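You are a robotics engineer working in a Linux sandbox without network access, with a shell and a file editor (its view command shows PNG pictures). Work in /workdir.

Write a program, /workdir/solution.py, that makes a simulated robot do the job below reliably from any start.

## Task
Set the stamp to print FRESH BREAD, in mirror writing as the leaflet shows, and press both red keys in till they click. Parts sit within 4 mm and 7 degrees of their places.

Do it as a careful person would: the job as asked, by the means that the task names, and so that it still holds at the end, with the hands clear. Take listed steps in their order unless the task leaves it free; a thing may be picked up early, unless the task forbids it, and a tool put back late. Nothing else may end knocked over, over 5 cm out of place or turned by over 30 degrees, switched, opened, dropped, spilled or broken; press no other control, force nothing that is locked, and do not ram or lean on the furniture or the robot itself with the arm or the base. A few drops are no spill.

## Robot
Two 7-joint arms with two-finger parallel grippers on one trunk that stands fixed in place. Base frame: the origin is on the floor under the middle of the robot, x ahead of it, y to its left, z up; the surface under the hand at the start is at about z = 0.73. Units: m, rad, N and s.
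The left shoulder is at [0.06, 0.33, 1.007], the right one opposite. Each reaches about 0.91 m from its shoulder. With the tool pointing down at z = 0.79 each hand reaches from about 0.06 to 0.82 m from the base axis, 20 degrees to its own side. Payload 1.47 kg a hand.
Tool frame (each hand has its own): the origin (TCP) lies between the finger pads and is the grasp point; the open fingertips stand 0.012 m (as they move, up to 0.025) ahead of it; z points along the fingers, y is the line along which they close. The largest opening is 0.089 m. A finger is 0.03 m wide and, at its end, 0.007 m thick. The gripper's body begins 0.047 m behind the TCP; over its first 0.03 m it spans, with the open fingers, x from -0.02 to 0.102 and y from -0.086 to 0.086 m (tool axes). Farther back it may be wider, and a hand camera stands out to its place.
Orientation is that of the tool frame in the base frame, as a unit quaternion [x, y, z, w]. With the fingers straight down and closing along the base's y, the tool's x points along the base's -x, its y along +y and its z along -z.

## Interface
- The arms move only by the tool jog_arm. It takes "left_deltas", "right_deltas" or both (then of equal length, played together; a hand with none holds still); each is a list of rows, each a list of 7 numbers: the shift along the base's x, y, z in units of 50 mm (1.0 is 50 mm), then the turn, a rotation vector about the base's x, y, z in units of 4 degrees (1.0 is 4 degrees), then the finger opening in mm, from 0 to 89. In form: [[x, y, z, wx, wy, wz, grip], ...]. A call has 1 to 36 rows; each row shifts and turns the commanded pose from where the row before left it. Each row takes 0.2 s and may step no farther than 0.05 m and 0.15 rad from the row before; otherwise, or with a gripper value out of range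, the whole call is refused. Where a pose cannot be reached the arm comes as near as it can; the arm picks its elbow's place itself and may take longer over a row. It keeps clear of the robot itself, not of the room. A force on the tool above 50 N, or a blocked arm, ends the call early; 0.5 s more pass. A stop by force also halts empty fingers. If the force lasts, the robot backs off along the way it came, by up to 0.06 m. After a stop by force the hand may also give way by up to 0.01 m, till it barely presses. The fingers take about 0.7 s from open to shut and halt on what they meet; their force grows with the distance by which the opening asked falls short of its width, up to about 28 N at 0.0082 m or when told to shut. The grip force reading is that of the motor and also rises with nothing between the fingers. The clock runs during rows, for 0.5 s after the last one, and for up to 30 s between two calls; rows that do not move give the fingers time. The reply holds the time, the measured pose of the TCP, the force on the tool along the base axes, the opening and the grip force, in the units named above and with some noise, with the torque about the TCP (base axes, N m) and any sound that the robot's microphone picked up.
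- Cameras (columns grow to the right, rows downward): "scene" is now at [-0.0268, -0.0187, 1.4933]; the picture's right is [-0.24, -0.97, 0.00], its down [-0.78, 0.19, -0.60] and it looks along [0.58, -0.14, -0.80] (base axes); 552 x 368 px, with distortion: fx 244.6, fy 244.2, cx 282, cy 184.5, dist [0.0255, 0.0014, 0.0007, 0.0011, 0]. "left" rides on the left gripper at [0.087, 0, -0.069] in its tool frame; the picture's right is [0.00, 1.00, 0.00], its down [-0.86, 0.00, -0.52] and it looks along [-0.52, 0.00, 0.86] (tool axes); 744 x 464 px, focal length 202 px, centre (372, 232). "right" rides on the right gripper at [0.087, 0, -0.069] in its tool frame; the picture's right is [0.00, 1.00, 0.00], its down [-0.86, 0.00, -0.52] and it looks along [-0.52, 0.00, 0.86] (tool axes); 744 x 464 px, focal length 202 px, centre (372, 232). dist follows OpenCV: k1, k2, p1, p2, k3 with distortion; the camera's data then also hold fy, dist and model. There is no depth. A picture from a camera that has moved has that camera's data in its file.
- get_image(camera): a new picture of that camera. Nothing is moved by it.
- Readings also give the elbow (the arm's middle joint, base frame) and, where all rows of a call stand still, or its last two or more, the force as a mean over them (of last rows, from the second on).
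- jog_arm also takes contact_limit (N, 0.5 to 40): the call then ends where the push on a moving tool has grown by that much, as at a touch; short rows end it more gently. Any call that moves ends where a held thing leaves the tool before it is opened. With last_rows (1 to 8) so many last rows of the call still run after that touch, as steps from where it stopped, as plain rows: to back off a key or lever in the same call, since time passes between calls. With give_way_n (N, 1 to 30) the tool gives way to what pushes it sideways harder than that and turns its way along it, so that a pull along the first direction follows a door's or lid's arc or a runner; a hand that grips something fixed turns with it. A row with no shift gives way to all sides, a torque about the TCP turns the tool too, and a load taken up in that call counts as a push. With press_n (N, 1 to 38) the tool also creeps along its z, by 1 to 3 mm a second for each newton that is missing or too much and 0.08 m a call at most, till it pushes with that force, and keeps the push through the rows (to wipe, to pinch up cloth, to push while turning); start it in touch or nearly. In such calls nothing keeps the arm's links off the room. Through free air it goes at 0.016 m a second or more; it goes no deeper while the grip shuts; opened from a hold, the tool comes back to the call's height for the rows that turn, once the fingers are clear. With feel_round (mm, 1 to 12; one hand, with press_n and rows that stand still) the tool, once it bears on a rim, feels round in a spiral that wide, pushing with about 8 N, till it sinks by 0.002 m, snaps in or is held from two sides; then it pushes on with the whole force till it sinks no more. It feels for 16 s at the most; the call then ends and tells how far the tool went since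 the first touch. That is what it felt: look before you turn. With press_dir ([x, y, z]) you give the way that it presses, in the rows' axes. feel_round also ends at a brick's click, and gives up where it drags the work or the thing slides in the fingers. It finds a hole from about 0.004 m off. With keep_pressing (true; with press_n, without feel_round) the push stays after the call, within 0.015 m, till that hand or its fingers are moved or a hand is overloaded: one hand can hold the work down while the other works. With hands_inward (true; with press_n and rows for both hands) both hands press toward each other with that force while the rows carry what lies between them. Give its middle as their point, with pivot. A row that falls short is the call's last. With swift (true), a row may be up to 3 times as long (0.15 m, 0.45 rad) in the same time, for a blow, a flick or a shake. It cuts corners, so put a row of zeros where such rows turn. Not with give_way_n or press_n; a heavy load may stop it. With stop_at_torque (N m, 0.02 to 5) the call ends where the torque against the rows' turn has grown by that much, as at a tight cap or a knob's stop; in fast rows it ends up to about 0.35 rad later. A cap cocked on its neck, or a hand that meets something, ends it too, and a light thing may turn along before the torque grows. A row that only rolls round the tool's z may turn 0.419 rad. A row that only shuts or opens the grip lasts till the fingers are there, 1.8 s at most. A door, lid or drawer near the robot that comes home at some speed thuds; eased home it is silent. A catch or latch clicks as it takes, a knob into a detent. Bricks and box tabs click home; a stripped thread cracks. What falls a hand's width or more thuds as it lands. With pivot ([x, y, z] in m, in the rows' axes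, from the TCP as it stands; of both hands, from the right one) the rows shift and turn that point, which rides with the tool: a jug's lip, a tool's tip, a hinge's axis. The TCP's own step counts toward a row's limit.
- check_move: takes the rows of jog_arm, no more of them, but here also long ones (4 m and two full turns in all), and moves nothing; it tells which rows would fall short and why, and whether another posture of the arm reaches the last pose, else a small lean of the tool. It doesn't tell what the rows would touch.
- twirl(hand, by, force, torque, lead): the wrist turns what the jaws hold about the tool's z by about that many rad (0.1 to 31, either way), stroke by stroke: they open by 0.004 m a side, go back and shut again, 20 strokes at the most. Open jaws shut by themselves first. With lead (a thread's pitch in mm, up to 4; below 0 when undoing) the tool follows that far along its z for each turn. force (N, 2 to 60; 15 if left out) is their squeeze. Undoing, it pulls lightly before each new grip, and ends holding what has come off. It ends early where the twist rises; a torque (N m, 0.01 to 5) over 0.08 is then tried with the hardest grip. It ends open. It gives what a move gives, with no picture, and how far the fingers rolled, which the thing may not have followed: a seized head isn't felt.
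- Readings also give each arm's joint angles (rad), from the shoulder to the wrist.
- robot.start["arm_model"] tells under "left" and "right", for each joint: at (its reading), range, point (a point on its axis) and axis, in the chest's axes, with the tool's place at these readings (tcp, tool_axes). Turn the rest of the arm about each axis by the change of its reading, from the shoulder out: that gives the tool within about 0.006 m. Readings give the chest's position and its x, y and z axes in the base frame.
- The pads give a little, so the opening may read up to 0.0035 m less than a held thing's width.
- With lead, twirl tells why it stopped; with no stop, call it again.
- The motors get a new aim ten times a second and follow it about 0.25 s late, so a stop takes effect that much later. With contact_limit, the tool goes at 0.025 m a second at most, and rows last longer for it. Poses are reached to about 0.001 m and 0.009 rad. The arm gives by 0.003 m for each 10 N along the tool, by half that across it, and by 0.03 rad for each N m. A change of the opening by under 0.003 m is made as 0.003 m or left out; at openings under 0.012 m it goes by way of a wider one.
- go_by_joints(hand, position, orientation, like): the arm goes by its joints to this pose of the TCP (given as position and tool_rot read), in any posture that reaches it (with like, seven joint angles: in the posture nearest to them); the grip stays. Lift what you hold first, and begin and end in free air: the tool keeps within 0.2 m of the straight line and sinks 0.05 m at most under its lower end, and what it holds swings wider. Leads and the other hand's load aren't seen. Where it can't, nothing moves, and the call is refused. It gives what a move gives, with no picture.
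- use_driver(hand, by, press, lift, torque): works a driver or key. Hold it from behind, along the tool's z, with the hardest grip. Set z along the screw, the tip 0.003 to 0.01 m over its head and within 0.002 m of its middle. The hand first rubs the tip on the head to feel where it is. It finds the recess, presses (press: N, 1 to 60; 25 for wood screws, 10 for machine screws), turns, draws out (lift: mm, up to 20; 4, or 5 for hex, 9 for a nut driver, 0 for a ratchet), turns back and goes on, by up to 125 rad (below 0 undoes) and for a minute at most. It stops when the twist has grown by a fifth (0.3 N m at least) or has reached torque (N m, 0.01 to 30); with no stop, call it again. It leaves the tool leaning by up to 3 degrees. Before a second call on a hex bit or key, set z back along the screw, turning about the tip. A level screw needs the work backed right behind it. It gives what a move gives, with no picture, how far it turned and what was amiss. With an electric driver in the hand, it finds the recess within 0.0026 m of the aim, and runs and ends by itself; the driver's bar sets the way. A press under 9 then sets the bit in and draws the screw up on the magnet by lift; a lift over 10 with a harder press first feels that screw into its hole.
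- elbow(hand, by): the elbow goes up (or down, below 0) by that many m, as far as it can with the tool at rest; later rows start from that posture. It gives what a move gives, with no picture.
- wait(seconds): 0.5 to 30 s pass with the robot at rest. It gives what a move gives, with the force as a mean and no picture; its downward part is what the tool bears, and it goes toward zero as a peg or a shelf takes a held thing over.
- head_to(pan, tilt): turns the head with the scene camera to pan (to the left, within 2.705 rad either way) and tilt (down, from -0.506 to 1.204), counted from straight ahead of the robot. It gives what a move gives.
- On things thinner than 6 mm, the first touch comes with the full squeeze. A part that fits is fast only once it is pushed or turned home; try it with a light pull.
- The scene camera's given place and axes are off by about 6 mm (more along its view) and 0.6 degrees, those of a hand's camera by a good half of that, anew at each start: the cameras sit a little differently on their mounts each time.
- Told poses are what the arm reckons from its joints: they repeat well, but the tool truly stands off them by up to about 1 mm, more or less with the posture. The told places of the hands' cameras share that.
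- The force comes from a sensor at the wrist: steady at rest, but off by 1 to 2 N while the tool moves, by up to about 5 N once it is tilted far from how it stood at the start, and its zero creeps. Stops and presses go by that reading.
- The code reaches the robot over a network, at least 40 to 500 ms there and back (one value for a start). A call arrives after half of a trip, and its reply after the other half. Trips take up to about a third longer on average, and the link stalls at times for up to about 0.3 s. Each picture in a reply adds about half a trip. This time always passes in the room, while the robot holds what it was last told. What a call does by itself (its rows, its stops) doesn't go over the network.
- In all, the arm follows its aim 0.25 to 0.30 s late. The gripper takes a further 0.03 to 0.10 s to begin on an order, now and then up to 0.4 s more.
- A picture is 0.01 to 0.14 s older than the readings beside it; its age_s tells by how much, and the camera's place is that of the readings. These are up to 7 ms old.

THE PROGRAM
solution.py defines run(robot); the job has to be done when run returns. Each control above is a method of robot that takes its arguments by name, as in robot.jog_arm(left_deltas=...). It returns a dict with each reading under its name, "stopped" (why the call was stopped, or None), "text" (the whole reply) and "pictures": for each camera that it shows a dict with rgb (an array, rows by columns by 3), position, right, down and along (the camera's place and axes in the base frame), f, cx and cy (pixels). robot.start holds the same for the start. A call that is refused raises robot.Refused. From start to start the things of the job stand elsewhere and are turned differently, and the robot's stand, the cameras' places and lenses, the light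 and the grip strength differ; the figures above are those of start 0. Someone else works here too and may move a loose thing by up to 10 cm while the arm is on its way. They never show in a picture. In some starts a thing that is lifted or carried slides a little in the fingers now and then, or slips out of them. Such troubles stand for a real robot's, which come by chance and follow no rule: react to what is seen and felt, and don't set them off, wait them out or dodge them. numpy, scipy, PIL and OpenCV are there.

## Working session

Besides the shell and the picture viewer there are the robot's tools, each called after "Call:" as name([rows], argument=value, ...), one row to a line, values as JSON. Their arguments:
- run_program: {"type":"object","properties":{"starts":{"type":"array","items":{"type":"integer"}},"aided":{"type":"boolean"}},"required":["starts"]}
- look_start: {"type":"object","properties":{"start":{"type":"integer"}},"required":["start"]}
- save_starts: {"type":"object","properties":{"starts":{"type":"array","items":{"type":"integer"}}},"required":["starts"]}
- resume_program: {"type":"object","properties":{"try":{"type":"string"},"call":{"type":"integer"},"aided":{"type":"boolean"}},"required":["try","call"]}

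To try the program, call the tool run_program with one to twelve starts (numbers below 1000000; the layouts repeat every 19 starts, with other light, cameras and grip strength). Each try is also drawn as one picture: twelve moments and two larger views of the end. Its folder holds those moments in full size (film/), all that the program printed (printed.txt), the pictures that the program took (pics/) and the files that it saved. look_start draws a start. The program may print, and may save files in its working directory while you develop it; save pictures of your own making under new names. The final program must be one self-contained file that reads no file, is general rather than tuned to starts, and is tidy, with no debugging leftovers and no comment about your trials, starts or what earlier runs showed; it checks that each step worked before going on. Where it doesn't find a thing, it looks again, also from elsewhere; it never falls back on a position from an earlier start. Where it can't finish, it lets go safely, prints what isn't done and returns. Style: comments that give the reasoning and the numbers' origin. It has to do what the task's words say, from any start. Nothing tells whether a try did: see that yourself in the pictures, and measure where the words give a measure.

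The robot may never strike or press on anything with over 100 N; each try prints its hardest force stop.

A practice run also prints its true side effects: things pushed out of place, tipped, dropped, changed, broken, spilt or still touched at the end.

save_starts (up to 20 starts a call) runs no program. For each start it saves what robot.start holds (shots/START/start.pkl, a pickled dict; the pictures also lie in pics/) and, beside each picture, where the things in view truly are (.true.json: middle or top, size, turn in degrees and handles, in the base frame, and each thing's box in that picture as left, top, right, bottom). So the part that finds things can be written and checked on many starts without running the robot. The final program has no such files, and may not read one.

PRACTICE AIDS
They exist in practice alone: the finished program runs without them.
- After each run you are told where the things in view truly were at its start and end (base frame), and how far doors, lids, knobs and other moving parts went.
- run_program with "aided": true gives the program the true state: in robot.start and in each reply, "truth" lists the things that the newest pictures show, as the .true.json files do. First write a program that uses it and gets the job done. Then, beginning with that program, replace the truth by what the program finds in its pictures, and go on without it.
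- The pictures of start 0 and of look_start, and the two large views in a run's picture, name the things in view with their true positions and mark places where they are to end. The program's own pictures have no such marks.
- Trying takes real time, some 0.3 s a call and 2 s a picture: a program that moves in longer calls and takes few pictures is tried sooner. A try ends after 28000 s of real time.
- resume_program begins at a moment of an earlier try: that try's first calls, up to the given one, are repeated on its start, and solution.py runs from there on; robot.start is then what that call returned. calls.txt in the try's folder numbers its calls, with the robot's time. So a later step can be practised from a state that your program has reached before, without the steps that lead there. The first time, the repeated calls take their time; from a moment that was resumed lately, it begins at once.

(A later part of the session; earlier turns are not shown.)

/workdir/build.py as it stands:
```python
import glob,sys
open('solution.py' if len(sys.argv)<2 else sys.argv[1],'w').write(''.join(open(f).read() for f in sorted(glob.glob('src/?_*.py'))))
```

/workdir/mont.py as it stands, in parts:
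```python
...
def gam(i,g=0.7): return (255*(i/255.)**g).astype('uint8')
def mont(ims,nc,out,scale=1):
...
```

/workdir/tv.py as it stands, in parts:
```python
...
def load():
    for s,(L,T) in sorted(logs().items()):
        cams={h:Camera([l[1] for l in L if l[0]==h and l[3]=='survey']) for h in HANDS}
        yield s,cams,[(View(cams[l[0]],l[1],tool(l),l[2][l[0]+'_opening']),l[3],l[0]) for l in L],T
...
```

Call:
run_program(starts=[100,101,102,103,104,105,106,107,108,109,110,111], aided=false)

```text
start 100: the program ran to its end; ended at 613 s after 365 calls; force stops 0; side effects: none; picture: runs/023_start100/film.png
truly, at the start (base frame, m): word stamp middle [0.573, -0.001, 0.749], turned -38.0 degrees; letter h block middle [0.758, 0.007, 0.744], turned -115.0 degrees; letter s block middle [0.646, 0.352, 0.744], turned -141.0 degrees; letter e block middle [0.689, -0.191, 0.744], turned 121.0 degrees; letter r block middle [0.813, -0.001, 0.744], turned 25.0 degrees; letter f block middle [0.641, 0.173, 0.744], turned 87.0 degrees; letter d block middle [0.533, 0.139, 0.744], turned -134.0 degrees; letter a block middle [0.518, -0.139, 0.744], turned -15.0 degrees; letter e block middle [0.726, 0.163, 0.744], turned -153.0 degrees; letter r block middle [0.743, 0.24, 0.744], turned 53.0 degrees; letter b block middle [0.729, -0.343, 0.744], turned 154.0 degrees; red lock key middle [0.76, -0.181, 0.738], turned -72.0 degrees; red lock key middle [0.742, -0.128, 0.738], turned 62.0 degrees; letter n block middle [0.605, -0.202, 0.744], turned -1.0 degrees; letter p block middle [0.605, 0.284, 0.744], turned -84.0 degrees
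truly, at the end (base frame, m): word stamp middle [0.57, 0.001, 0.749], turned -38.0 degrees; letter h block middle [0.541, 0.056, 0.77], turned -38.0 degrees; letter s block middle [0.56, 0.041, 0.77], turned -38.0 degrees; letter e block middle [0.547, -0.015, 0.77], turned -38.0 degrees; letter r block middle [0.567, -0.029, 0.77], turned -38.0 degrees; letter f block middle [0.618, -0.003, 0.77], turned -38.0 degrees; letter d block middle [0.509, 0.015, 0.77], turned -38.0 degrees; letter a block middle [0.529, 0.0, 0.77], turned -38.0 degrees; letter e block middle [0.579, 0.026, 0.77], turned -38.0 degrees; letter r block middle [0.598, 0.012, 0.77], turned -38.0 degrees; letter b block middle [0.586, -0.043, 0.77], turned -38.0 degrees; red lock key middle [0.602, -0.057, 0.768], turned -37.0 degrees; red lock key middle [0.634, -0.016, 0.768], turned -37.0 degrees; letter p block middle [0.605, 0.284, 0.744], turned -84.0 degrees; letter n block middle [0.605, -0.202, 0.744], turned -1.0 degrees; brass bearing middle [0.595, -0.495, 0.742], turned -85.0 degrees

start 101: the program ran to its end; ended at 646 s after 361 calls; force stops 0; side effects: none; picture: runs/023_start101/film.png
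truly, at the start (base frame, m): word stamp middle [0.591, -0.085, 0.749], turned -17.0 degrees; letter h block middle [0.544, -0.296, 0.744], turned -106.0 degrees; letter s block middle [0.537, 0.268, 0.744], turned 77.0 degrees; letter e block middle [0.618, -0.195, 0.744], turned -109.0 degrees; letter r block middle [0.393, 0.07, 0.744], turned -147.0 degrees; letter f block middle [0.754, -0.073, 0.744], turned 14.0 degrees; letter d block middle [0.733, -0.342, 0.744], turned 74.0 degrees; letter a block middle [0.833, -0.188, 0.744], turned 4.0 degrees; letter e block middle [0.637, 0.102, 0.744], turned -153.0 degrees; letter r block middle [0.68, 0.22, 0.744], turned -53.0 degrees; letter b block middle [0.773, -0.006, 0.744], turned -160.0 degrees; red lock key middle [0.683, -0.196, 0.738], turned -173.0 degrees; red lock key middle [0.491, 0.062, 0.738], turned -141.0 degrees; letter p block middle [0.605, 0.184, 0.744], turned -84.0 degrees; letter n block middle [0.605, -0.302, 0.744], turned -1.0 degrees
truly, at the end (base frame, m): word stamp middle [0.588, -0.085, 0.749], turned -17.0 degrees; letter h block middle [0.541, -0.043, 0.77], turned -17.0 degrees; letter s block middle [0.564, -0.05, 0.77], turned -17.0 degrees; letter e block middle [0.587, -0.057, 0.77], turned -17.0 degrees; letter r block middle [0.61, -0.064, 0.77], turned -17.0 degrees; letter f block middle [0.633, -0.071, 0.77], turned -17.0 degrees; letter d block middle [0.526, -0.093, 0.77], turned -17.0 degrees; letter a block middle [0.549, -0.1, 0.77], turned -17.0 degrees; letter e block middle [0.572, -0.107, 0.77], turned -17.0 degrees; letter r block middle [0.595, -0.114, 0.77], turned -17.0 degrees; letter b block middle [0.618, -0.121, 0.77], turned -17.0 degrees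; red lock key middle [0.654, -0.077, 0.768], turned -17.0 degrees; red lock key middle [0.639, -0.127, 0.768], turned -17.0 degrees; letter n block middle [0.605, -0.302, 0.744], turned -1.0 degrees; letter p block middle [0.605, 0.184, 0.744], turned -84.0 degrees

start 102: the program ran to its end; ended at 691 s after 419 calls; force stops 0; side effects: none; picture: runs/023_start102/film.png
truly, at the start (base frame, m): word stamp middle [0.612, -0.029, 0.749], turned -95.0 degrees; letter h block middle [0.741, -0.146, 0.744], turned -132.0 degrees; letter s block middle [0.631, 0.163, 0.744], turned 78.0 degrees; letter e block middle [0.72, -0.269, 0.744], turned 83.0 degrees; letter r block middle [0.512, -0.123, 0.744], turned 43.0 degrees; letter f block middle [0.484, 0.098, 0.744], turned -176.0 degrees; letter d block middle [0.488, -0.033, 0.744], turned 144.0 degrees; letter a block middle [0.775, -0.064, 0.744], turned 33.0 degrees; letter e block middle [0.72, -0.021, 0.744], turned 92.0 degrees; letter r block middle [0.522, 0.157, 0.744], turned 61.0 degrees; letter b block middle [0.604, -0.157, 0.744], turned -158.0 degrees; red lock key middle [0.758, 0.181, 0.738], turned 124.0 degrees; red lock key middle [0.714, 0.076, 0.738], turned 39.0 degrees; letter p block middle [0.555, 0.284, 0.744], turned -84.0 degrees; letter n block middle [0.555, -0.202, 0.744], turned -1.0 degrees; brass bearing middle [0.545, -0.495, 0.742], turned -85.0 degrees
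truly, at the end (base frame, m): word stamp middle [0.613, -0.028, 0.749], turned -95.0 degrees; letter h block middle [0.643, 0.026, 0.77], turned -95.0 degrees; letter s block middle [0.641, 0.002, 0.77], turned -95.0 degrees; letter e block middle [0.588, -0.017, 0.77], turned -95.0 degrees; letter r block middle [0.637, -0.046, 0.77], turned -95.0 degrees; letter f block middle [0.635, -0.07, 0.77], turned -95.0 degrees; letter d block middle [0.592, 0.03, 0.77], turned -95.0 degrees; letter a block middle [0.59, 0.007, 0.77], turned -95.0 degrees; letter e block middle [0.639, -0.022, 0.77], turned -95.0 degrees; letter r block middle [0.586, -0.041, 0.77], turned -95.0 degrees; letter b block middle [0.583, -0.065, 0.77], turned -95.0 degrees; red lock key middle [0.582, -0.086, 0.768], turned -95.0 degrees; red lock key middle [0.634, -0.091, 0.768], turned -94.0 degrees; letter p block middle [0.555, 0.284, 0.744], turned -84.0 degrees; letter n block middle [0.555, -0.202, 0.744], turned -1.0 degrees; brass bearing middle [0.545, -0.495, 0.742], turned -85.0 degrees

start 103: the program ran to its end; ended at 562 s after 388 calls; force stops 0; side effects: none; picture: runs/023_start103/film.png
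truly, at the start (base frame, m): word stamp middle [0.494, 0.071, 0.749], turned 123.0 degrees; letter h block middle [0.661, -0.18, 0.744], turned 144.0 degrees; letter s block middle [0.79, 0.006, 0.744], turned 156.0 degrees; letter e block middle [0.616, -0.111, 0.744], turned -11.0 degrees; letter r block middle [0.75, 0.271, 0.744], turned 140.0 degrees; letter f block middle [0.636, -0.026, 0.744], turned 27.0 degrees; letter d block middle [0.696, -0.304, 0.744], turned -143.0 degrees; letter a block middle [0.805, -0.167, 0.744], turned -141.0 degrees; letter e block middle [0.547, -0.25, 0.744], turned -84.0 degrees; letter r block middle [0.731, 0.075, 0.744], turned 148.0 degrees; letter b block middle [0.753, -0.084, 0.744], turned 141.0 degrees; red lock key middle [0.551, -0.09, 0.738], turned 123.0 degrees; red lock key middle [0.71, 0.151, 0.738], turned 129.0 degrees; letter n block middle [0.605, -0.252, 0.744], turned -1.0 degrees; letter p block middle [0.605, 0.234, 0.744], turned -84.0 degrees
truly, at the end (base frame, m): word stamp middle [0.496, 0.07, 0.749], turned 123.0 degrees; letter h block middle [0.505, 0.008, 0.77], turned 123.0 degrees; letter s block middle [0.492, 0.028, 0.77], turned 123.0 degrees; letter e block middle [0.479, 0.048, 0.77], turned 123.0 degrees; letter r block middle [0.51, 0.097, 0.77], turned 123.0 degrees; letter f block middle [0.453, 0.089, 0.77], turned 123.0 degrees; letter d block middle [0.549, 0.036, 0.77], turned 123.0 degrees; letter a block middle [0.536, 0.056, 0.77], turned 123.0 degrees; letter e block middle [0.523, 0.076, 0.77], turned 123.0 degrees; letter r block middle [0.466, 0.068, 0.77], turned 123.0 degrees; letter b block middle [0.497, 0.117, 0.77], turned 123.0 degrees; red lock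 key middle [0.441, 0.107, 0.768], turned 123.0 degrees; red lock key middle [0.485, 0.135, 0.768], turned 122.0 degrees; letter n block middle [0.605, -0.252, 0.744], turned -1.0 degrees; letter p block middle [0.605, 0.234, 0.744], turned -84.0 degrees; brass bearing middle [0.595, -0.545, 0.742], turned -85.0 degrees

start 104: the program ran to its end; ended at 886 s after 475 calls; force stops 0; side effects: none; picture: runs/023_start104/film.png
truly, at the start (base frame, m): word stamp middle [0.61, 0.062, 0.749], turned 91.0 degrees; letter h block middle [0.41, -0.137, 0.744], turned 0.0 degrees; letter s block middle [0.584, 0.253, 0.744], turned 6.0 degrees; letter e block middle [0.433, 0.032, 0.744], turned 128.0 degrees; letter r block middle [0.488, -0.06, 0.744], turned -69.0 degrees; letter f block middle [0.629, 0.37, 0.744], turned -127.0 degrees; letter d block middle [0.709, -0.163, 0.744], turned 82.0 degrees; letter a block middle [0.648, -0.126, 0.744], turned -167.0 degrees; letter e block middle [0.529, 0.216, 0.744], turned -47.0 degrees; letter r block middle [0.684, 0.193, 0.744], turned 108.0 degrees; letter b block middle [0.46, -0.217, 0.744], turned 17.0 degrees; red lock key middle [0.648, -0.206, 0.738], turned -19.0 degrees; red lock key middle [0.751, 0.058, 0.738], turned -6.0 degrees; letter n block middle [0.555, -0.152, 0.744], turned -1.0 degrees; letter p block middle [0.555, 0.334, 0.744], turned -84.0 degrees; brass bearing middle [0.545, -0.445, 0.742], turned -85.0 degrees
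truly, at the end (base frame, m): word stamp middle [0.611, 0.06, 0.749], turned 90.0 degrees; letter h block middle [0.585, 0.003, 0.77], turned 90.0 degrees; letter s block middle [0.585, 0.027, 0.77], turned 90.0 degrees; letter e block middle [0.636, 0.051, 0.77], turned 90.0 degrees; letter r block middle [0.637, 0.075, 0.77], turned 90.0 degrees; letter f block middle [0.585, 0.099, 0.77], turned 90.0 degrees; letter d block middle [0.637, 0.003, 0.77], turned 90.0 degrees; letter a block middle [0.637, 0.027, 0.77], turned 90.0 degrees; letter e block middle [0.585, 0.051, 0.77], turned 90.0 degrees; letter r block middle [0.585, 0.075, 0.77], turned 90.0 degrees; letter b block middle [0.637, 0.099, 0.77], turned 90.0 degrees; red lock key middle [0.584, 0.12, 0.768], turned -90.0 degrees; red lock key middle [0.636, 0.121, 0.768], turned 90.0 degrees; letter p block middle [0.555, 0.334, 0.744], turned -84.0 degrees; brass bearing middle [0.545, -0.445, 0.742], turned -85.0 degrees; brass bearing middle [0.545, -0.51, 0.742], turned -95.0 degrees

start 105: the program ran to its end; ended at 544 s after 364 calls; force stops 0; side effects: none; picture: runs/023_start105/film.png
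truly, at the start (base frame, m): word stamp middle [0.592, 0.106, 0.749], turned -90.0 degrees; letter h block middle [0.442, 0.03, 0.744], turned 92.0 degrees; letter s block middle [0.681, 0.274, 0.744], turned 149.0 degrees; letter e block middle [0.489, -0.033, 0.744], turned -37.0 degrees; letter r block middle [0.704, 0.114, 0.744], turned 41.0 degrees; letter f block middle [0.681, 0.33, 0.744], turned -61.0 degrees; letter d block middle [0.454, 0.144, 0.744], turned -137.0 degrees; letter a block middle [0.656, -0.041, 0.744], turned 152.0 degrees; letter e block middle [0.597, 0.289, 0.744], turned 27.0 degrees; letter r block middle [0.628, 0.387, 0.744], turned 168.0 degrees; letter b block middle [0.588, 0.233, 0.744], turned -22.0 degrees; red lock key middle [0.719, 0.054, 0.738], turned 152.0 degrees; red lock key middle [0.649, -0.112, 0.738], turned 1.0 degrees; letter p block middle [0.555, 0.384, 0.744], turned -84.0 degrees; letter n block middle [0.555, -0.102, 0.744], turned -1.0 degrees
truly, at the end (base frame, m): word stamp middle [0.591, 0.108, 0.749], turned -90.0 degrees; letter h block middle [0.617, 0.164, 0.77], turned -90.0 degrees; letter s block middle [0.617, 0.14, 0.77], turned -90.0 degrees; letter e block middle [0.617, 0.116, 0.77], turned -90.0 degrees; letter r block middle [0.616, 0.092, 0.77], turned -90.0 degrees; letter f block middle [0.616, 0.068, 0.77], turned -90.0 degrees; letter d block middle [0.565, 0.165, 0.77], turned -90.0 degrees; letter a block middle [0.565, 0.141, 0.77], turned -90.0 degrees; letter e block middle [0.565, 0.117, 0.77], turned -90.0 degrees; letter r block middle [0.565, 0.093, 0.77], turned -90.0 degrees; letter b block middle [0.564, 0.069, 0.77], turned -90.0 degrees; red lock key middle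 [0.564, 0.048, 0.768], turned -90.0 degrees; red lock key middle [0.616, 0.047, 0.768], turned -90.0 degrees; brass bearing middle [0.545, -0.395, 0.742], turned -85.0 degrees; letter p block middle [0.555, 0.384, 0.744], turned -84.0 degrees; brass bearing middle [0.545, -0.46, 0.742], turned -95.0 degrees

start 106: the program ran to its end; ended at 802 s after 440 calls; force stops 0; side effects: none; picture: runs/023_start106/film.png
truly, at the start (base frame, m): word stamp middle [0.6, -0.018, 0.749], turned -71.0 degrees; letter h block middle [0.653, -0.368, 0.744], turned -97.0 degrees; letter s block middle [0.603, 0.113, 0.744], turned 147.0 degrees; letter e block middle [0.647, -0.184, 0.744], turned 131.0 degrees; letter r block middle [0.464, 0.134, 0.744], turned -93.0 degrees; letter f block middle [0.728, -0.093, 0.744], turned -114.0 degrees; letter d block middle [0.459, -0.079, 0.744], turned -109.0 degrees; letter a block middle [0.545, -0.418, 0.744], turned -129.0 degrees; letter e block middle [0.508, -0.171, 0.744], turned -8.0 degrees; letter r block middle [0.456, 0.188, 0.744], turned 62.0 degrees; letter b block middle [0.732, -0.189, 0.744], turned -132.0 degrees; red lock key middle [0.403, -0.176, 0.738], turned 173.0 degrees; red lock key middle [0.422, 0.04, 0.738], turned 91.0 degrees; letter n block middle [0.555, -0.252, 0.744], turned -1.0 degrees; letter p block middle [0.555, 0.234, 0.744], turned -84.0 degrees
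truly, at the end (base frame, m): word stamp middle [0.586, -0.025, 0.749], turned -88.0 degrees; letter h block middle [0.609, 0.032, 0.77], turned -88.0 degrees; letter s block middle [0.611, 0.008, 0.77], turned -88.0 degrees; letter e block middle [0.611, -0.016, 0.77], turned -88.0 degrees; letter r block middle [0.612, -0.04, 0.77], turned -88.0 degrees; letter f block middle [0.613, -0.064, 0.77], turned -88.0 degrees; letter d block middle [0.557, 0.031, 0.77], turned -88.0 degrees; letter a block middle [0.558, 0.007, 0.77], turned -88.0 degrees; letter e block middle [0.56, -0.017, 0.77], turned -87.0 degrees; letter r block middle [0.561, -0.041, 0.77], turned -87.0 degrees; letter b block middle [0.561, -0.065, 0.77], turned -87.0 degrees; red lock key middle [0.614, -0.084, 0.768], turned -88.0 degrees; red lock key middle [0.562, -0.087, 0.768], turned -87.0 degrees; letter n block middle [0.555, -0.251, 0.744], turned -1.0 degrees; letter p block middle [0.555, 0.234, 0.744], turned -84.0 degrees; brass bearing middle [0.545, -0.545, 0.742], turned -85.0 degrees

start 107: the program ran to its end; ended at 618 s after 392 calls; force stops 0; side effects: none; picture: runs/023_start107/film.png
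truly, at the start (base frame, m): word stamp middle [0.482, -0.019, 0.749], turned 153.0 degrees; letter h block middle [0.623, 0.052, 0.744], turned 79.0 degrees; letter s block middle [0.638, 0.408, 0.744], turned -163.0 degrees; letter e block middle [0.607, -0.214, 0.744], turned 148.0 degrees; letter r block middle [0.696, -0.126, 0.744], turned -59.0 degrees; letter f block middle [0.693, 0.111, 0.744], turned -153.0 degrees; letter d block middle [0.603, 0.207, 0.744], turned -106.0 degrees; letter a block middle [0.75, -0.172, 0.744], turned 108.0 degrees; letter e block middle [0.666, 0.221, 0.744], turned 133.0 degrees; letter r block middle [0.646, 0.342, 0.744], turned 64.0 degrees; letter b block middle [0.67, -0.065, 0.744], turned 163.0 degrees; red lock key middle [0.755, 0.046, 0.738], turned 153.0 degrees; red lock key middle [0.663, -0.01, 0.738], turned 43.0 degrees; letter p block middle [0.555, 0.284, 0.744], turned -84.0 degrees; letter n block middle [0.555, -0.202, 0.744], turned -1.0 degrees
truly, at the end (base frame, m): word stamp middle [0.484, -0.021, 0.749], turned 153.0 degrees; letter h block middle [0.523, -0.069, 0.77], turned 153.0 degrees; letter s block middle [0.502, -0.058, 0.77], turned 153.0 degrees; letter e block middle [0.48, -0.048, 0.77], turned 153.0 degrees; letter r block middle [0.459, -0.037, 0.77], turned 153.0 degrees; letter f block middle [0.437, -0.026, 0.77], turned 153.0 degrees; letter d block middle [0.546, -0.023, 0.77], turned 153.0 degrees; letter a block middle [0.525, -0.012, 0.77], turned 153.0 degrees; letter e block middle [0.504, -0.002, 0.77], turned 153.0 degrees; letter r block middle [0.482, 0.01, 0.77], turned 153.0 degrees; letter b block middle [0.461, 0.02, 0.77], turned 153.0 degrees; red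 lock key middle [0.442, 0.03, 0.768], turned 153.0 degrees; red lock key middle [0.418, -0.017, 0.768], turned 153.0 degrees; letter p block middle [0.555, 0.284, 0.744], turned -84.0 degrees; letter n block middle [0.555, -0.202, 0.744], turned -1.0 degrees; brass bearing middle [0.545, -0.495, 0.742], turned -85.0 degrees

start 108: the program ran to its end; ended at 793 s after 404 calls; force stops 0; side effects: none; picture: runs/023_start108/film.png
truly, at the start (base frame, m): word stamp middle [0.544, -0.063, 0.749], turned 90.0 degrees; letter h block middle [0.65, -0.059, 0.744], turned -112.0 degrees; letter s block middle [0.541, 0.269, 0.744], turned -172.0 degrees; letter e block middle [0.687, -0.121, 0.744], turned -169.0 degrees; letter r block middle [0.758, -0.041, 0.744], turned -158.0 degrees; letter f block middle [0.577, 0.099, 0.744], turned 86.0 degrees; letter d block middle [0.545, -0.282, 0.744], turned 9.0 degrees; letter a block middle [0.742, -0.438, 0.744], turned 95.0 degrees; letter e block middle [0.816, 0.024, 0.744], turned 23.0 degrees; letter r block middle [0.765, 0.167, 0.744], turned -48.0 degrees; letter b block middle [0.743, -0.348, 0.744], turned -44.0 degrees; red lock key middle [0.766, 0.107, 0.738], turned 163.0 degrees; red lock key middle [0.739, -0.166, 0.738], turned 169.0 degrees; letter n block middle [0.605, -0.252, 0.744], turned -1.0 degrees; letter p block middle [0.605, 0.234, 0.744], turned -84.0 degrees; brass bearing middle [0.595, -0.545, 0.742], turned -85.0 degrees
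truly, at the end (base frame, m): word stamp middle [0.543, -0.064, 0.749], turned 91.0 degrees; letter h block middle [0.517, -0.121, 0.77], turned 90.0 degrees; letter s block middle [0.517, -0.097, 0.77], turned 90.0 degrees; letter e block middle [0.517, -0.073, 0.77], turned 90.0 degrees; letter r block middle [0.516, -0.049, 0.77], turned 90.0 degrees; letter f block middle [0.517, -0.025, 0.77], turned 91.0 degrees; letter d block middle [0.569, -0.121, 0.77], turned 90.0 degrees; letter a block middle [0.569, -0.097, 0.77], turned 90.0 degrees; letter e block middle [0.568, -0.073, 0.77], turned 90.0 degrees; letter r block middle [0.569, -0.049, 0.77], turned 90.0 degrees; letter b block middle [0.568, -0.025, 0.77], turned 90.0 degrees; red lock key middle [0.568, -0.004, 0.768], turned 92.0 degrees; red lock key middle [0.516, -0.004, 0.768], turned 90.0 degrees; letter n block middle [0.605, -0.252, 0.744], turned -1.0 degrees; letter p block middle [0.605, 0.234, 0.744], turned -84.0 degrees; brass bearing middle [0.595, -0.545, 0.742], turned -85.0 degrees

start 109: the program ran to its end; ended at 855 s after 524 calls; force stops 0; side effects: none; picture: runs/023_start109/film.png
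truly, at the start (base frame, m): word stamp middle [0.578, -0.048, 0.749], turned -104.0 degrees; letter h block middle [0.823, -0.232, 0.744], turned -117.0 degrees; letter s block middle [0.444, 0.023, 0.744], turned 177.0 degrees; letter e block middle [0.717, -0.155, 0.744], turned 117.0 degrees; letter r block middle [0.66, -0.197, 0.744], turned -121.0 degrees; letter f block middle [0.631, 0.277, 0.744], turned -7.0 degrees; letter d block middle [0.429, -0.057, 0.744], turned -110.0 degrees; letter a block middle [0.565, -0.326, 0.744], turned 105.0 degrees; letter e block middle [0.743, 0.282, 0.744], turned -16.0 degrees; letter r block middle [0.606, 0.08, 0.744], turned -2.0 degrees; letter b block middle [0.709, 0.01, 0.744], turned 153.0 degrees; red lock key middle [0.354, -0.142, 0.738], turned -54.0 degrees; red lock key middle [0.619, 0.211, 0.738], turned 116.0 degrees; letter p block middle [0.555, 0.234, 0.744], turned -84.0 degrees; letter n block middle [0.555, -0.252, 0.744], turned -1.0 degrees
truly, at the end (base frame, m): word stamp middle [0.58, -0.041, 0.749], turned -95.0 degrees; letter h block middle [0.611, 0.013, 0.77], turned -95.0 degrees; letter s block middle [0.609, -0.011, 0.77], turned -95.0 degrees; letter e block middle [0.606, -0.035, 0.77], turned -95.0 degrees; letter r block middle [0.553, -0.054, 0.77], turned -95.0 degrees; letter f block middle [0.603, -0.083, 0.77], turned -95.0 degrees; letter d block middle [0.559, 0.018, 0.77], turned -95.0 degrees; letter a block middle [0.557, -0.006, 0.77], turned -95.0 degrees; letter e block middle [0.555, -0.03, 0.77], turned -95.0 degrees; letter r block middle [0.605, -0.059, 0.77], turned -95.0 degrees; letter b block middle [0.551, -0.078, 0.77], turned -95.0 degrees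; red lock key middle [0.601, -0.104, 0.768], turned -95.0 degrees; red lock key middle [0.549, -0.099, 0.768], turned -95.0 degrees; letter n block middle [0.555, -0.252, 0.744], turned -1.0 degrees; letter p block middle [0.555, 0.234, 0.744], turned -84.0 degrees; brass bearing middle [0.545, -0.545, 0.742], turned -85.0 degrees

start 110: the program ran to its end; ended at 639 s after 393 calls; force stops 0; side effects: none; picture: runs/023_start110/film.png
truly, at the start (base frame, m): word stamp middle [0.685, -0.118, 0.749], turned 157.0 degrees; letter h block middle [0.54, -0.202, 0.744], turned 14.0 degrees; letter s block middle [0.574, 0.162, 0.744], turned -46.0 degrees; letter e block middle [0.853, -0.304, 0.744], turned -9.0 degrees; letter r block middle [0.707, 0.143, 0.744], turned 142.0 degrees; letter f block middle [0.552, -0.005, 0.744], turned 22.0 degrees; letter d block middle [0.439, -0.157, 0.744], turned 13.0 degrees; letter a block middle [0.543, -0.129, 0.744], turned -22.0 degrees; letter e block middle [0.524, 0.053, 0.744], turned 46.0 degrees; letter r block middle [0.582, 0.058, 0.744], turned 78.0 degrees; letter b block middle [0.442, 0.031, 0.744], turned -39.0 degrees; red lock key middle [0.479, -0.313, 0.738], turned -61.0 degrees; red lock key middle [0.675, 0.068, 0.738], turned -175.0 degrees; letter p block middle [0.555, 0.234, 0.744], turned -84.0 degrees; letter n block middle [0.555, -0.252, 0.744], turned -1.0 degrees
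truly, at the end (base frame, m): word stamp middle [0.686, -0.118, 0.749], turned 157.0 degrees; letter h block middle [0.727, -0.164, 0.77], turned 157.0 degrees; letter s block middle [0.705, -0.155, 0.77], turned 157.0 degrees; letter e block middle [0.704, -0.097, 0.77], turned 157.0 degrees; letter r block middle [0.682, -0.088, 0.77], turned 157.0 degrees; letter f block middle [0.639, -0.126, 0.77], turned 157.0 degrees; letter d block middle [0.748, -0.116, 0.77], turned 157.0 degrees; letter a block middle [0.726, -0.107, 0.77], turned 157.0 degrees; letter e block middle [0.683, -0.145, 0.77], turned 157.0 degrees; letter r block middle [0.661, -0.135, 0.77], turned 157.0 degrees; letter b block middle [0.66, -0.079, 0.77], turned 157.0 degrees; red lock key middle [0.64, -0.07, 0.768], turned 156.0 degrees; red lock key middle [0.62, -0.117, 0.768], turned 157.0 degrees; letter n block middle [0.555, -0.252, 0.744], turned -1.0 degrees; letter p block middle [0.555, 0.234, 0.744], turned -84.0 degrees; brass bearing middle [0.545, -0.545, 0.742], turned -85.0 degrees

start 111: the program ran to its end; ended at 656 s after 367 calls; force stops 0; side effects: none; picture: runs/023_start111/film.png
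truly, at the start (base frame, m): word stamp middle [0.528, 0.003, 0.749], turned 22.0 degrees; letter h block middle [0.738, 0.158, 0.744], turned 81.0 degrees; letter s block middle [0.603, 0.24, 0.744], turned -146.0 degrees; letter e block middle [0.456, -0.275, 0.744], turned 154.0 degrees; letter r block middle [0.748, 0.071, 0.744], turned 7.0 degrees; letter f block middle [0.494, 0.433, 0.744], turned -109.0 degrees; letter d block middle [0.718, -0.258, 0.744], turned -113.0 degrees; letter a block middle [0.616, 0.129, 0.744], turned -123.0 degrees; letter e block middle [0.474, 0.328, 0.744], turned -90.0 degrees; letter r block middle [0.792, 0.273, 0.744], turned 171.0 degrees; letter b block middle [0.684, -0.173, 0.744], turned 113.0 degrees; red lock key middle [0.467, 0.158, 0.738], turned -50.0 degrees; red lock key middle [0.717, 0.285, 0.738], turned 127.0 degrees; letter n block middle [0.555, -0.152, 0.744], turned -1.0 degrees; letter p block middle [0.555, 0.334, 0.744], turned -84.0 degrees; brass bearing middle [0.545, -0.445, 0.742], turned -85.0 degrees
truly, at the end (base frame, m): word stamp middle [0.526, 0.003, 0.749], turned 22.0 degrees; letter h block middle [0.464, 0.006, 0.77], turned 22.0 degrees; letter s block middle [0.486, 0.015, 0.77], turned 22.0 degrees; letter e block middle [0.509, 0.024, 0.77], turned 22.0 degrees; letter r block middle [0.531, 0.033, 0.77], turned 22.0 degrees; letter f block middle [0.554, 0.042, 0.77], turned 22.0 degrees; letter d block middle [0.483, -0.042, 0.77], turned 22.0 degrees; letter a block middle [0.506, -0.033, 0.77], turned 22.0 degrees; letter e block middle [0.528, -0.024, 0.77], turned 22.0 degrees; letter r block middle [0.55, -0.016, 0.77], turned 22.0 degrees; letter b block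 middle [0.572, -0.006, 0.77], turned 22.0 degrees; red lock key middle [0.573, 0.05, 0.768], turned 22.0 degrees; red lock key middle [0.592, 0.001, 0.768], turned 21.0 degrees; letter p block middle [0.555, 0.334, 0.744], turned -84.0 degrees; brass bearing middle [0.545, -0.445, 0.742], turned -85.0 degrees; brass bearing middle [0.545, -0.51, 0.742], turned -95.0 degrees
```

```bash
cd /workdir && for d in runs/023_*; do echo "$d printed: [$(cat $d/printed.txt | head -c 300)]"; done; ls runs/023_start104; head -20 runs/023_start104/calls.txt; cat ev.sh
```

```text
runs/023_start100 printed: []
runs/023_start101 printed: []
runs/023_start102 printed: []
runs/023_start103 printed: []
runs/023_start104 printed: []
runs/023_start105 printed: []
runs/023_start106 printed: []
runs/023_start107 printed: []
runs/023_start108 printed: []
runs/023_start109 printed: []
runs/023_start110 printed: []
runs/023_start111 printed: []
calls.txt
film
film.png
pics
printed.txt
solution.py
1 4.0 s go_by_joints
2 5.3 s wait
3 6.6 s jog_arm
4 9.0 s go_by_joints
5 11.5 s go_by_joints
6 12.9 s wait
7 14.2 s jog_arm
8 16.7 s go_by_joints
9 18.4 s go_by_joints
10 19.8 s wait
11 20.2 s get_image
12 22.3 s go_by_joints
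13 23.7 s wait
14 24.1 s get_image
15 27.1 s go_by_joints
16 30.9 s go_by_joints
17 33.0 s go_by_joints
18 34.3 s wait
19 34.7 s get_image
20 37.8 s go_by_joints
#!/bin/bash
# unusual events of the given runs
for d in "$@"; do echo "== $d $(tail -1 $d/log.txt)"; grep -h "lower [0-9][0-9]\|lower [4-9]\|NOT\|STOCK\|DROP\|STRAY\|INDUCED\|LANDED\|REFUS\|SWING\|doubt\|survey\|stamp False\|Error\|stopped\|VERDICT" $d/log.txt | cut -c1-${W:-170}; done
```

View /workdir/runs/023_start106/film.png

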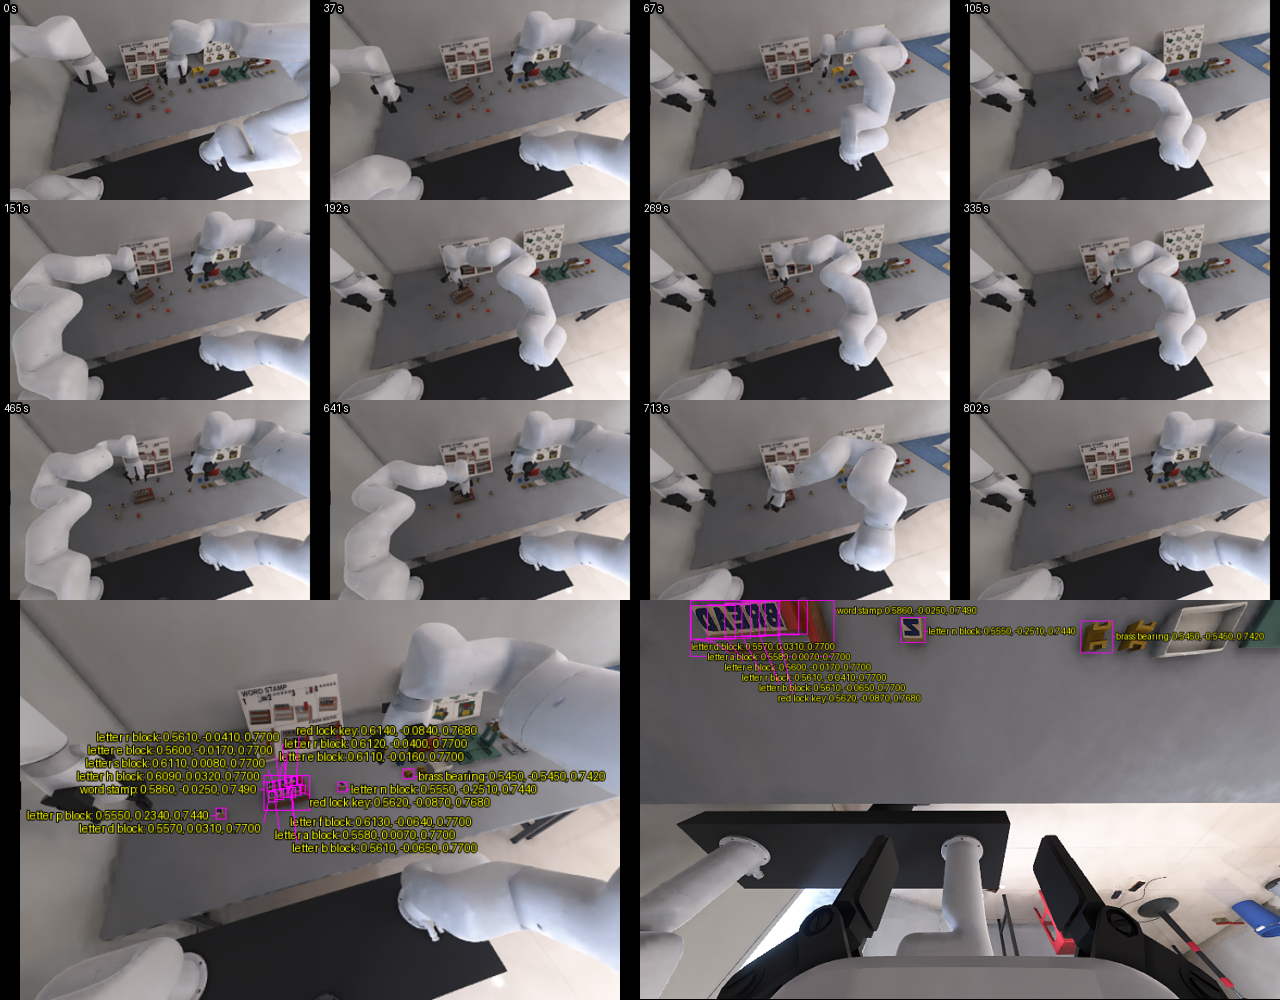

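```bash
cd /workdir && ls runs/023_start106/pics | head -8; ls runs/023_start106/pics | wc -l; cat runs/023_start106/pics/$(ls runs/023_start106/pics | grep json | sed -n 10p); echo; awk '$2>300 && $2<480' runs/023_start106/calls.txt | awk '{printf "%s:%s:%s  ", $1,$2,$4}'; cat mont.py; cat sh.py | head -40
```

```text
000_left.json
000_left.png
000_right.json
000_right.png
000_scene.json
000_scene.png
014_left.json
014_left.png
144
{"position": [0.6628, -0.2888, 0.9244], "right": [0.9907, -0.1358, 0.0003], "down": [-0.1164, -0.8475, 0.5178], "along": [-0.0701, -0.513, -0.8555], "f": 201.7, "cx": 372.0, "cy": 232.0, "age_s": 0.043}
165:301.1:jog_arm  166:302.9:jog_arm  167:304.6:jog_arm  168:305.0:get_image  169:306.8:go_by_joints  170:308.7:go_by_joints  171:310.1:go_by_joints  172:311.6:wait  173:311.9:get_image  174:313.9:jog_arm  175:318.2:jog_arm  176:319.7:jog_arm  177:321.5:jog_arm  178:324.1:go_by_joints  179:327.1:go_by_joints  180:328.5:wait  181:328.9:get_image  182:330.3:jog_arm  183:333.6:jog_arm  184:335.1:jog_arm  185:336.6:jog_arm  186:338.4:jog_arm  187:338.8:get_image  188:341.6:go_by_joints  189:343.0:wait  190:343.4:get_image  191:345.5:jog_arm  192:346.6:jog_arm  193:349.5:jog_arm  194:351.1:jog_arm  195:352.6:jog_arm  196:354.2:jog_arm  197:355.7:jog_arm  198:356.8:jog_arm  199:360.4:go_by_joints  200:361.8:wait  201:363.9:jog_arm  202:364.2:get_image  203:366.2:jog_arm  204:370.6:jog_arm  205:372.1:jog_arm  206:373.9:jog_arm  207:376.5:go_by_joints  208:377.9:wait  209:378.3:get_image  210:379.7:jog_arm  211:383.8:jog_arm  212:384.9:jog_arm  213:386.9:jog_arm  214:388.4:jog_arm  215:389.9:jog_arm  216:391.6:jog_arm  217:391.9:get_image  218:394.2:go_by_joints  219:396.2:go_by_joints  220:397.6:wait  221:400.6:go_by_joints  222:402.0:wait  223:402.4:get_image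  224:406.1:go_by_joints  225:407.4:wait  226:407.8:get_image  227:410.8:go_by_joints  228:412.1:wait  229:412.5:get_image  230:416.2:go_by_joints  231:419.8:go_by_joints  232:421.1:wait  233:421.5:get_image  234:424.6:go_by_joints  235:425.9:wait  236:426.3:get_image  237:435.1:go_by_joints  238:436.5:wait  239:436.9:get_image  240:438.3:jog_arm  241:441.6:jog_arm  242:443.4:jog_arm  243:444.9:jog_arm  244:447.2:go_by_joints  245:448.6:wait  246:448.9:get_image  247:451.1:jog_arm  248:455.4:jog_arm  249:456.9:jog_arm  250:458.6:jog_arm  251:460.3:jog_arm  252:460.7:get_image  253:465.4:go_by_joints  254:466.8:wait  255:467.2:get_image  256:472.3:go_by_joints  257:476.0:go_by_joints  258:477.3:wait  259:477.6:get_image  260:479.6:jog_arm  import cv2,numpy as np
def gam(i,g=0.7): return (255*(i/255.)**g).astype('uint8')
def mont(ims,nc,out,scale=1):
    ims=list(ims)
    H=max(i.shape[0] for i in ims);W=max(i.shape[1] for i in ims)
    ims=[cv2.copyMakeBorder(i if i.ndim==3 else cv2.cvtColor(i,cv2.COLOR_GRAY2RGB),0,H-i.shape[0],0,W-i.shape[1],0) for i in ims]
    while len(ims)%nc: ims.append(ims[0]*0)
    m=np.vstack([np.hstack(ims[r:r+nc]) for r in range(0,len(ims),nc)])
    if scale!=1: m=cv2.resize(m,None,fx=scale,fy=scale,interpolation=cv2.INTER_CUBIC if scale>1 else cv2.INTER_AREA)
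    cv2.imwrite(out,m[...,::-1])
"""offline helpers: views from shots.pkl"""
import subprocess,sys,pickle,time,glob,re; subprocess.run([sys.executable,'build.py','dev.py'])
from dev import *; from mont import *
import dev
np.set_printoptions(precision=1,suppress=True,linewidth=170)
def yaw(p): return np.degrees(np.arctan2(p[1,0],p[0,0]))
def wrap(a): return (a+180)%360-180
def rel(a,b):
    d=inverse(a)@b; return np.r_[d[:3,3]*1e3,Rotation.from_matrix(d[:3,:3]).as_rotvec(degrees=True)]
class Shot(dict):
    def __missing__(s,k):
        if k=='rgbpic': return dict(s['pic'],rgb=cv2.imdecode(s['png'],1))
        if k=='view': return View(s['cams'][s['hand']],s['rgbpic'],s['pose'],s['opening'])
        raise KeyError(k)
def shots(run):
    S=[Shot(s) for s in pickle.load(open('runs/%s/shots.pkl'%run,'rb'))]
    cams={h:Camera([s['rgbpic'] for s in S[:6] if s['hand']==h]) for h in HANDS}
    for s in S: s['cams']=cams
    return S
def tpose(t,z=None): return make_pose((*t['centre'][:2],t['centre'][2] if z is None else z))@turned('z',t['yaw'])
def tstamp(s): return next((tpose(t,TABLE) for t in s['truth'] if 'stamp' in t['name']),None)
def seated(s):
    st=tstamp(s); out=[]
    for t in s['truth']:
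        if abs(t['centre'][2]-.769)<.003 and 'stamp' not in t['name']:
            p=Part('key' if 'key' in t['name'] else t['name'][7].upper(),tpose(t)); l=apply(inverse(st),t['centre'])
            p.slot=slot_pose(np.sign(l[1])*.026,int(round((l[0]+.0569)/.0242))); p.pose=st@p.slot; out.append(p)
    return out
def held(s):
    return Part(s['held'][0],s['pose']@inverse(s['held'][1])) if s['held'] else None
def crop(v,pt,r,size=400,marks=()):
    px=v.project(pt); z=size/(2*r); M=np.array([[z,0,size/2-z*px[0]],[0,z,size/2-z*px[1]]])
    im=gam(cv2.warpAffine(np.clip(v.rgb,0,255),M,(size,size),flags=cv2.INTER_CUBIC).clip(0,255)).copy()
    for pts,col in marks:
        for q in v.project(pts): cv2.circle(im,tuple(np.int32(np.round(M@[*q,1]))),1,col,-1)
    return im
```

```bash
cd /workdir && cat > pv.py <<'E'
"""pv.py RUN x y z  first last : crops of the program's pictures round a point"""
import sys,glob,json,cv2,numpy as np,os
from mont import *
run=sys.argv[1]; pt=np.array([float(a) for a in sys.argv[2:5]]); a,b=int(sys.argv[5]),int(sys.argv[6]); R=float(sys.argv[7]) if len(sys.argv)>7 else .13
ims=[]
for f in sorted(glob.glob('runs/%s/pics/*.png'%run)):
    n=int(os.path.basename(f)[:3])
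    if not a<=n<=b or 'scene' in f: continue
    j=json.load(open(f[:-4]+'.json')); d=pt-j['position']; z=d@j['along']
    px=np.array([d@j['right'],d@j['down']])/z*j['f']+(j['cx'],j['cy']); r=R/z*j['f']; s=400/(2*r)
    im=cv2.warpAffine(cv2.imread(f)[...,::-1],np.array([[s,0,200-s*px[0]],[0,s,200-s*px[1]]]),(400,400),flags=cv2.INTER_CUBIC)
    im=gam(im).copy(); cv2.putText(im,os.path.basename(f),(4,16),0,.55,(255,255,0),2); ims.append(im)
mont(ims,4,'v/pv.png'); print(len(ims))
E
ls runs/023_start106/pics | grep png | tr '\n' ' '; python3 pv.py 023_start106 .59 -.02 .76 185 262
```

```text
000_left.png 000_right.png 000_scene.png 014_left.png 018_left.png 024_left.png 033_right.png 037_right.png 043_right.png 047_right.png 056_right.png 060_right.png 069_right.png 079_right.png 087_left.png 096_left.png 106_left.png 114_right.png 122_right.png 132_right.png 139_left.png 148_left.png 157_left.png 165_right.png 173_right.png 182_right.png 185_right.png 195_right.png 202_right.png 207_right.png 216_right.png 223_right.png 226_right.png 239_right.png 247_right.png 255_right.png 262_left.png 265_left.png 268_left.png 273_left.png 276_left.png 279_left.png 287_left.png 293_left.png 297_left.png 301_left.png 309_left.png 317_left.png 323_right.png 332_right.png 335_right.png 343_right.png 351_right.png 354_right.png 362_right.png 370_right.png 376_left.png 385_left.png 388_left.png 395_left.png 404_left.png 411_right.png 418_right.png 427_right.png 433_right.png 444_right.png 450_right.png 456_left.png 464_left.png 471_left.png 475_left.png 489_left.png 11
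```

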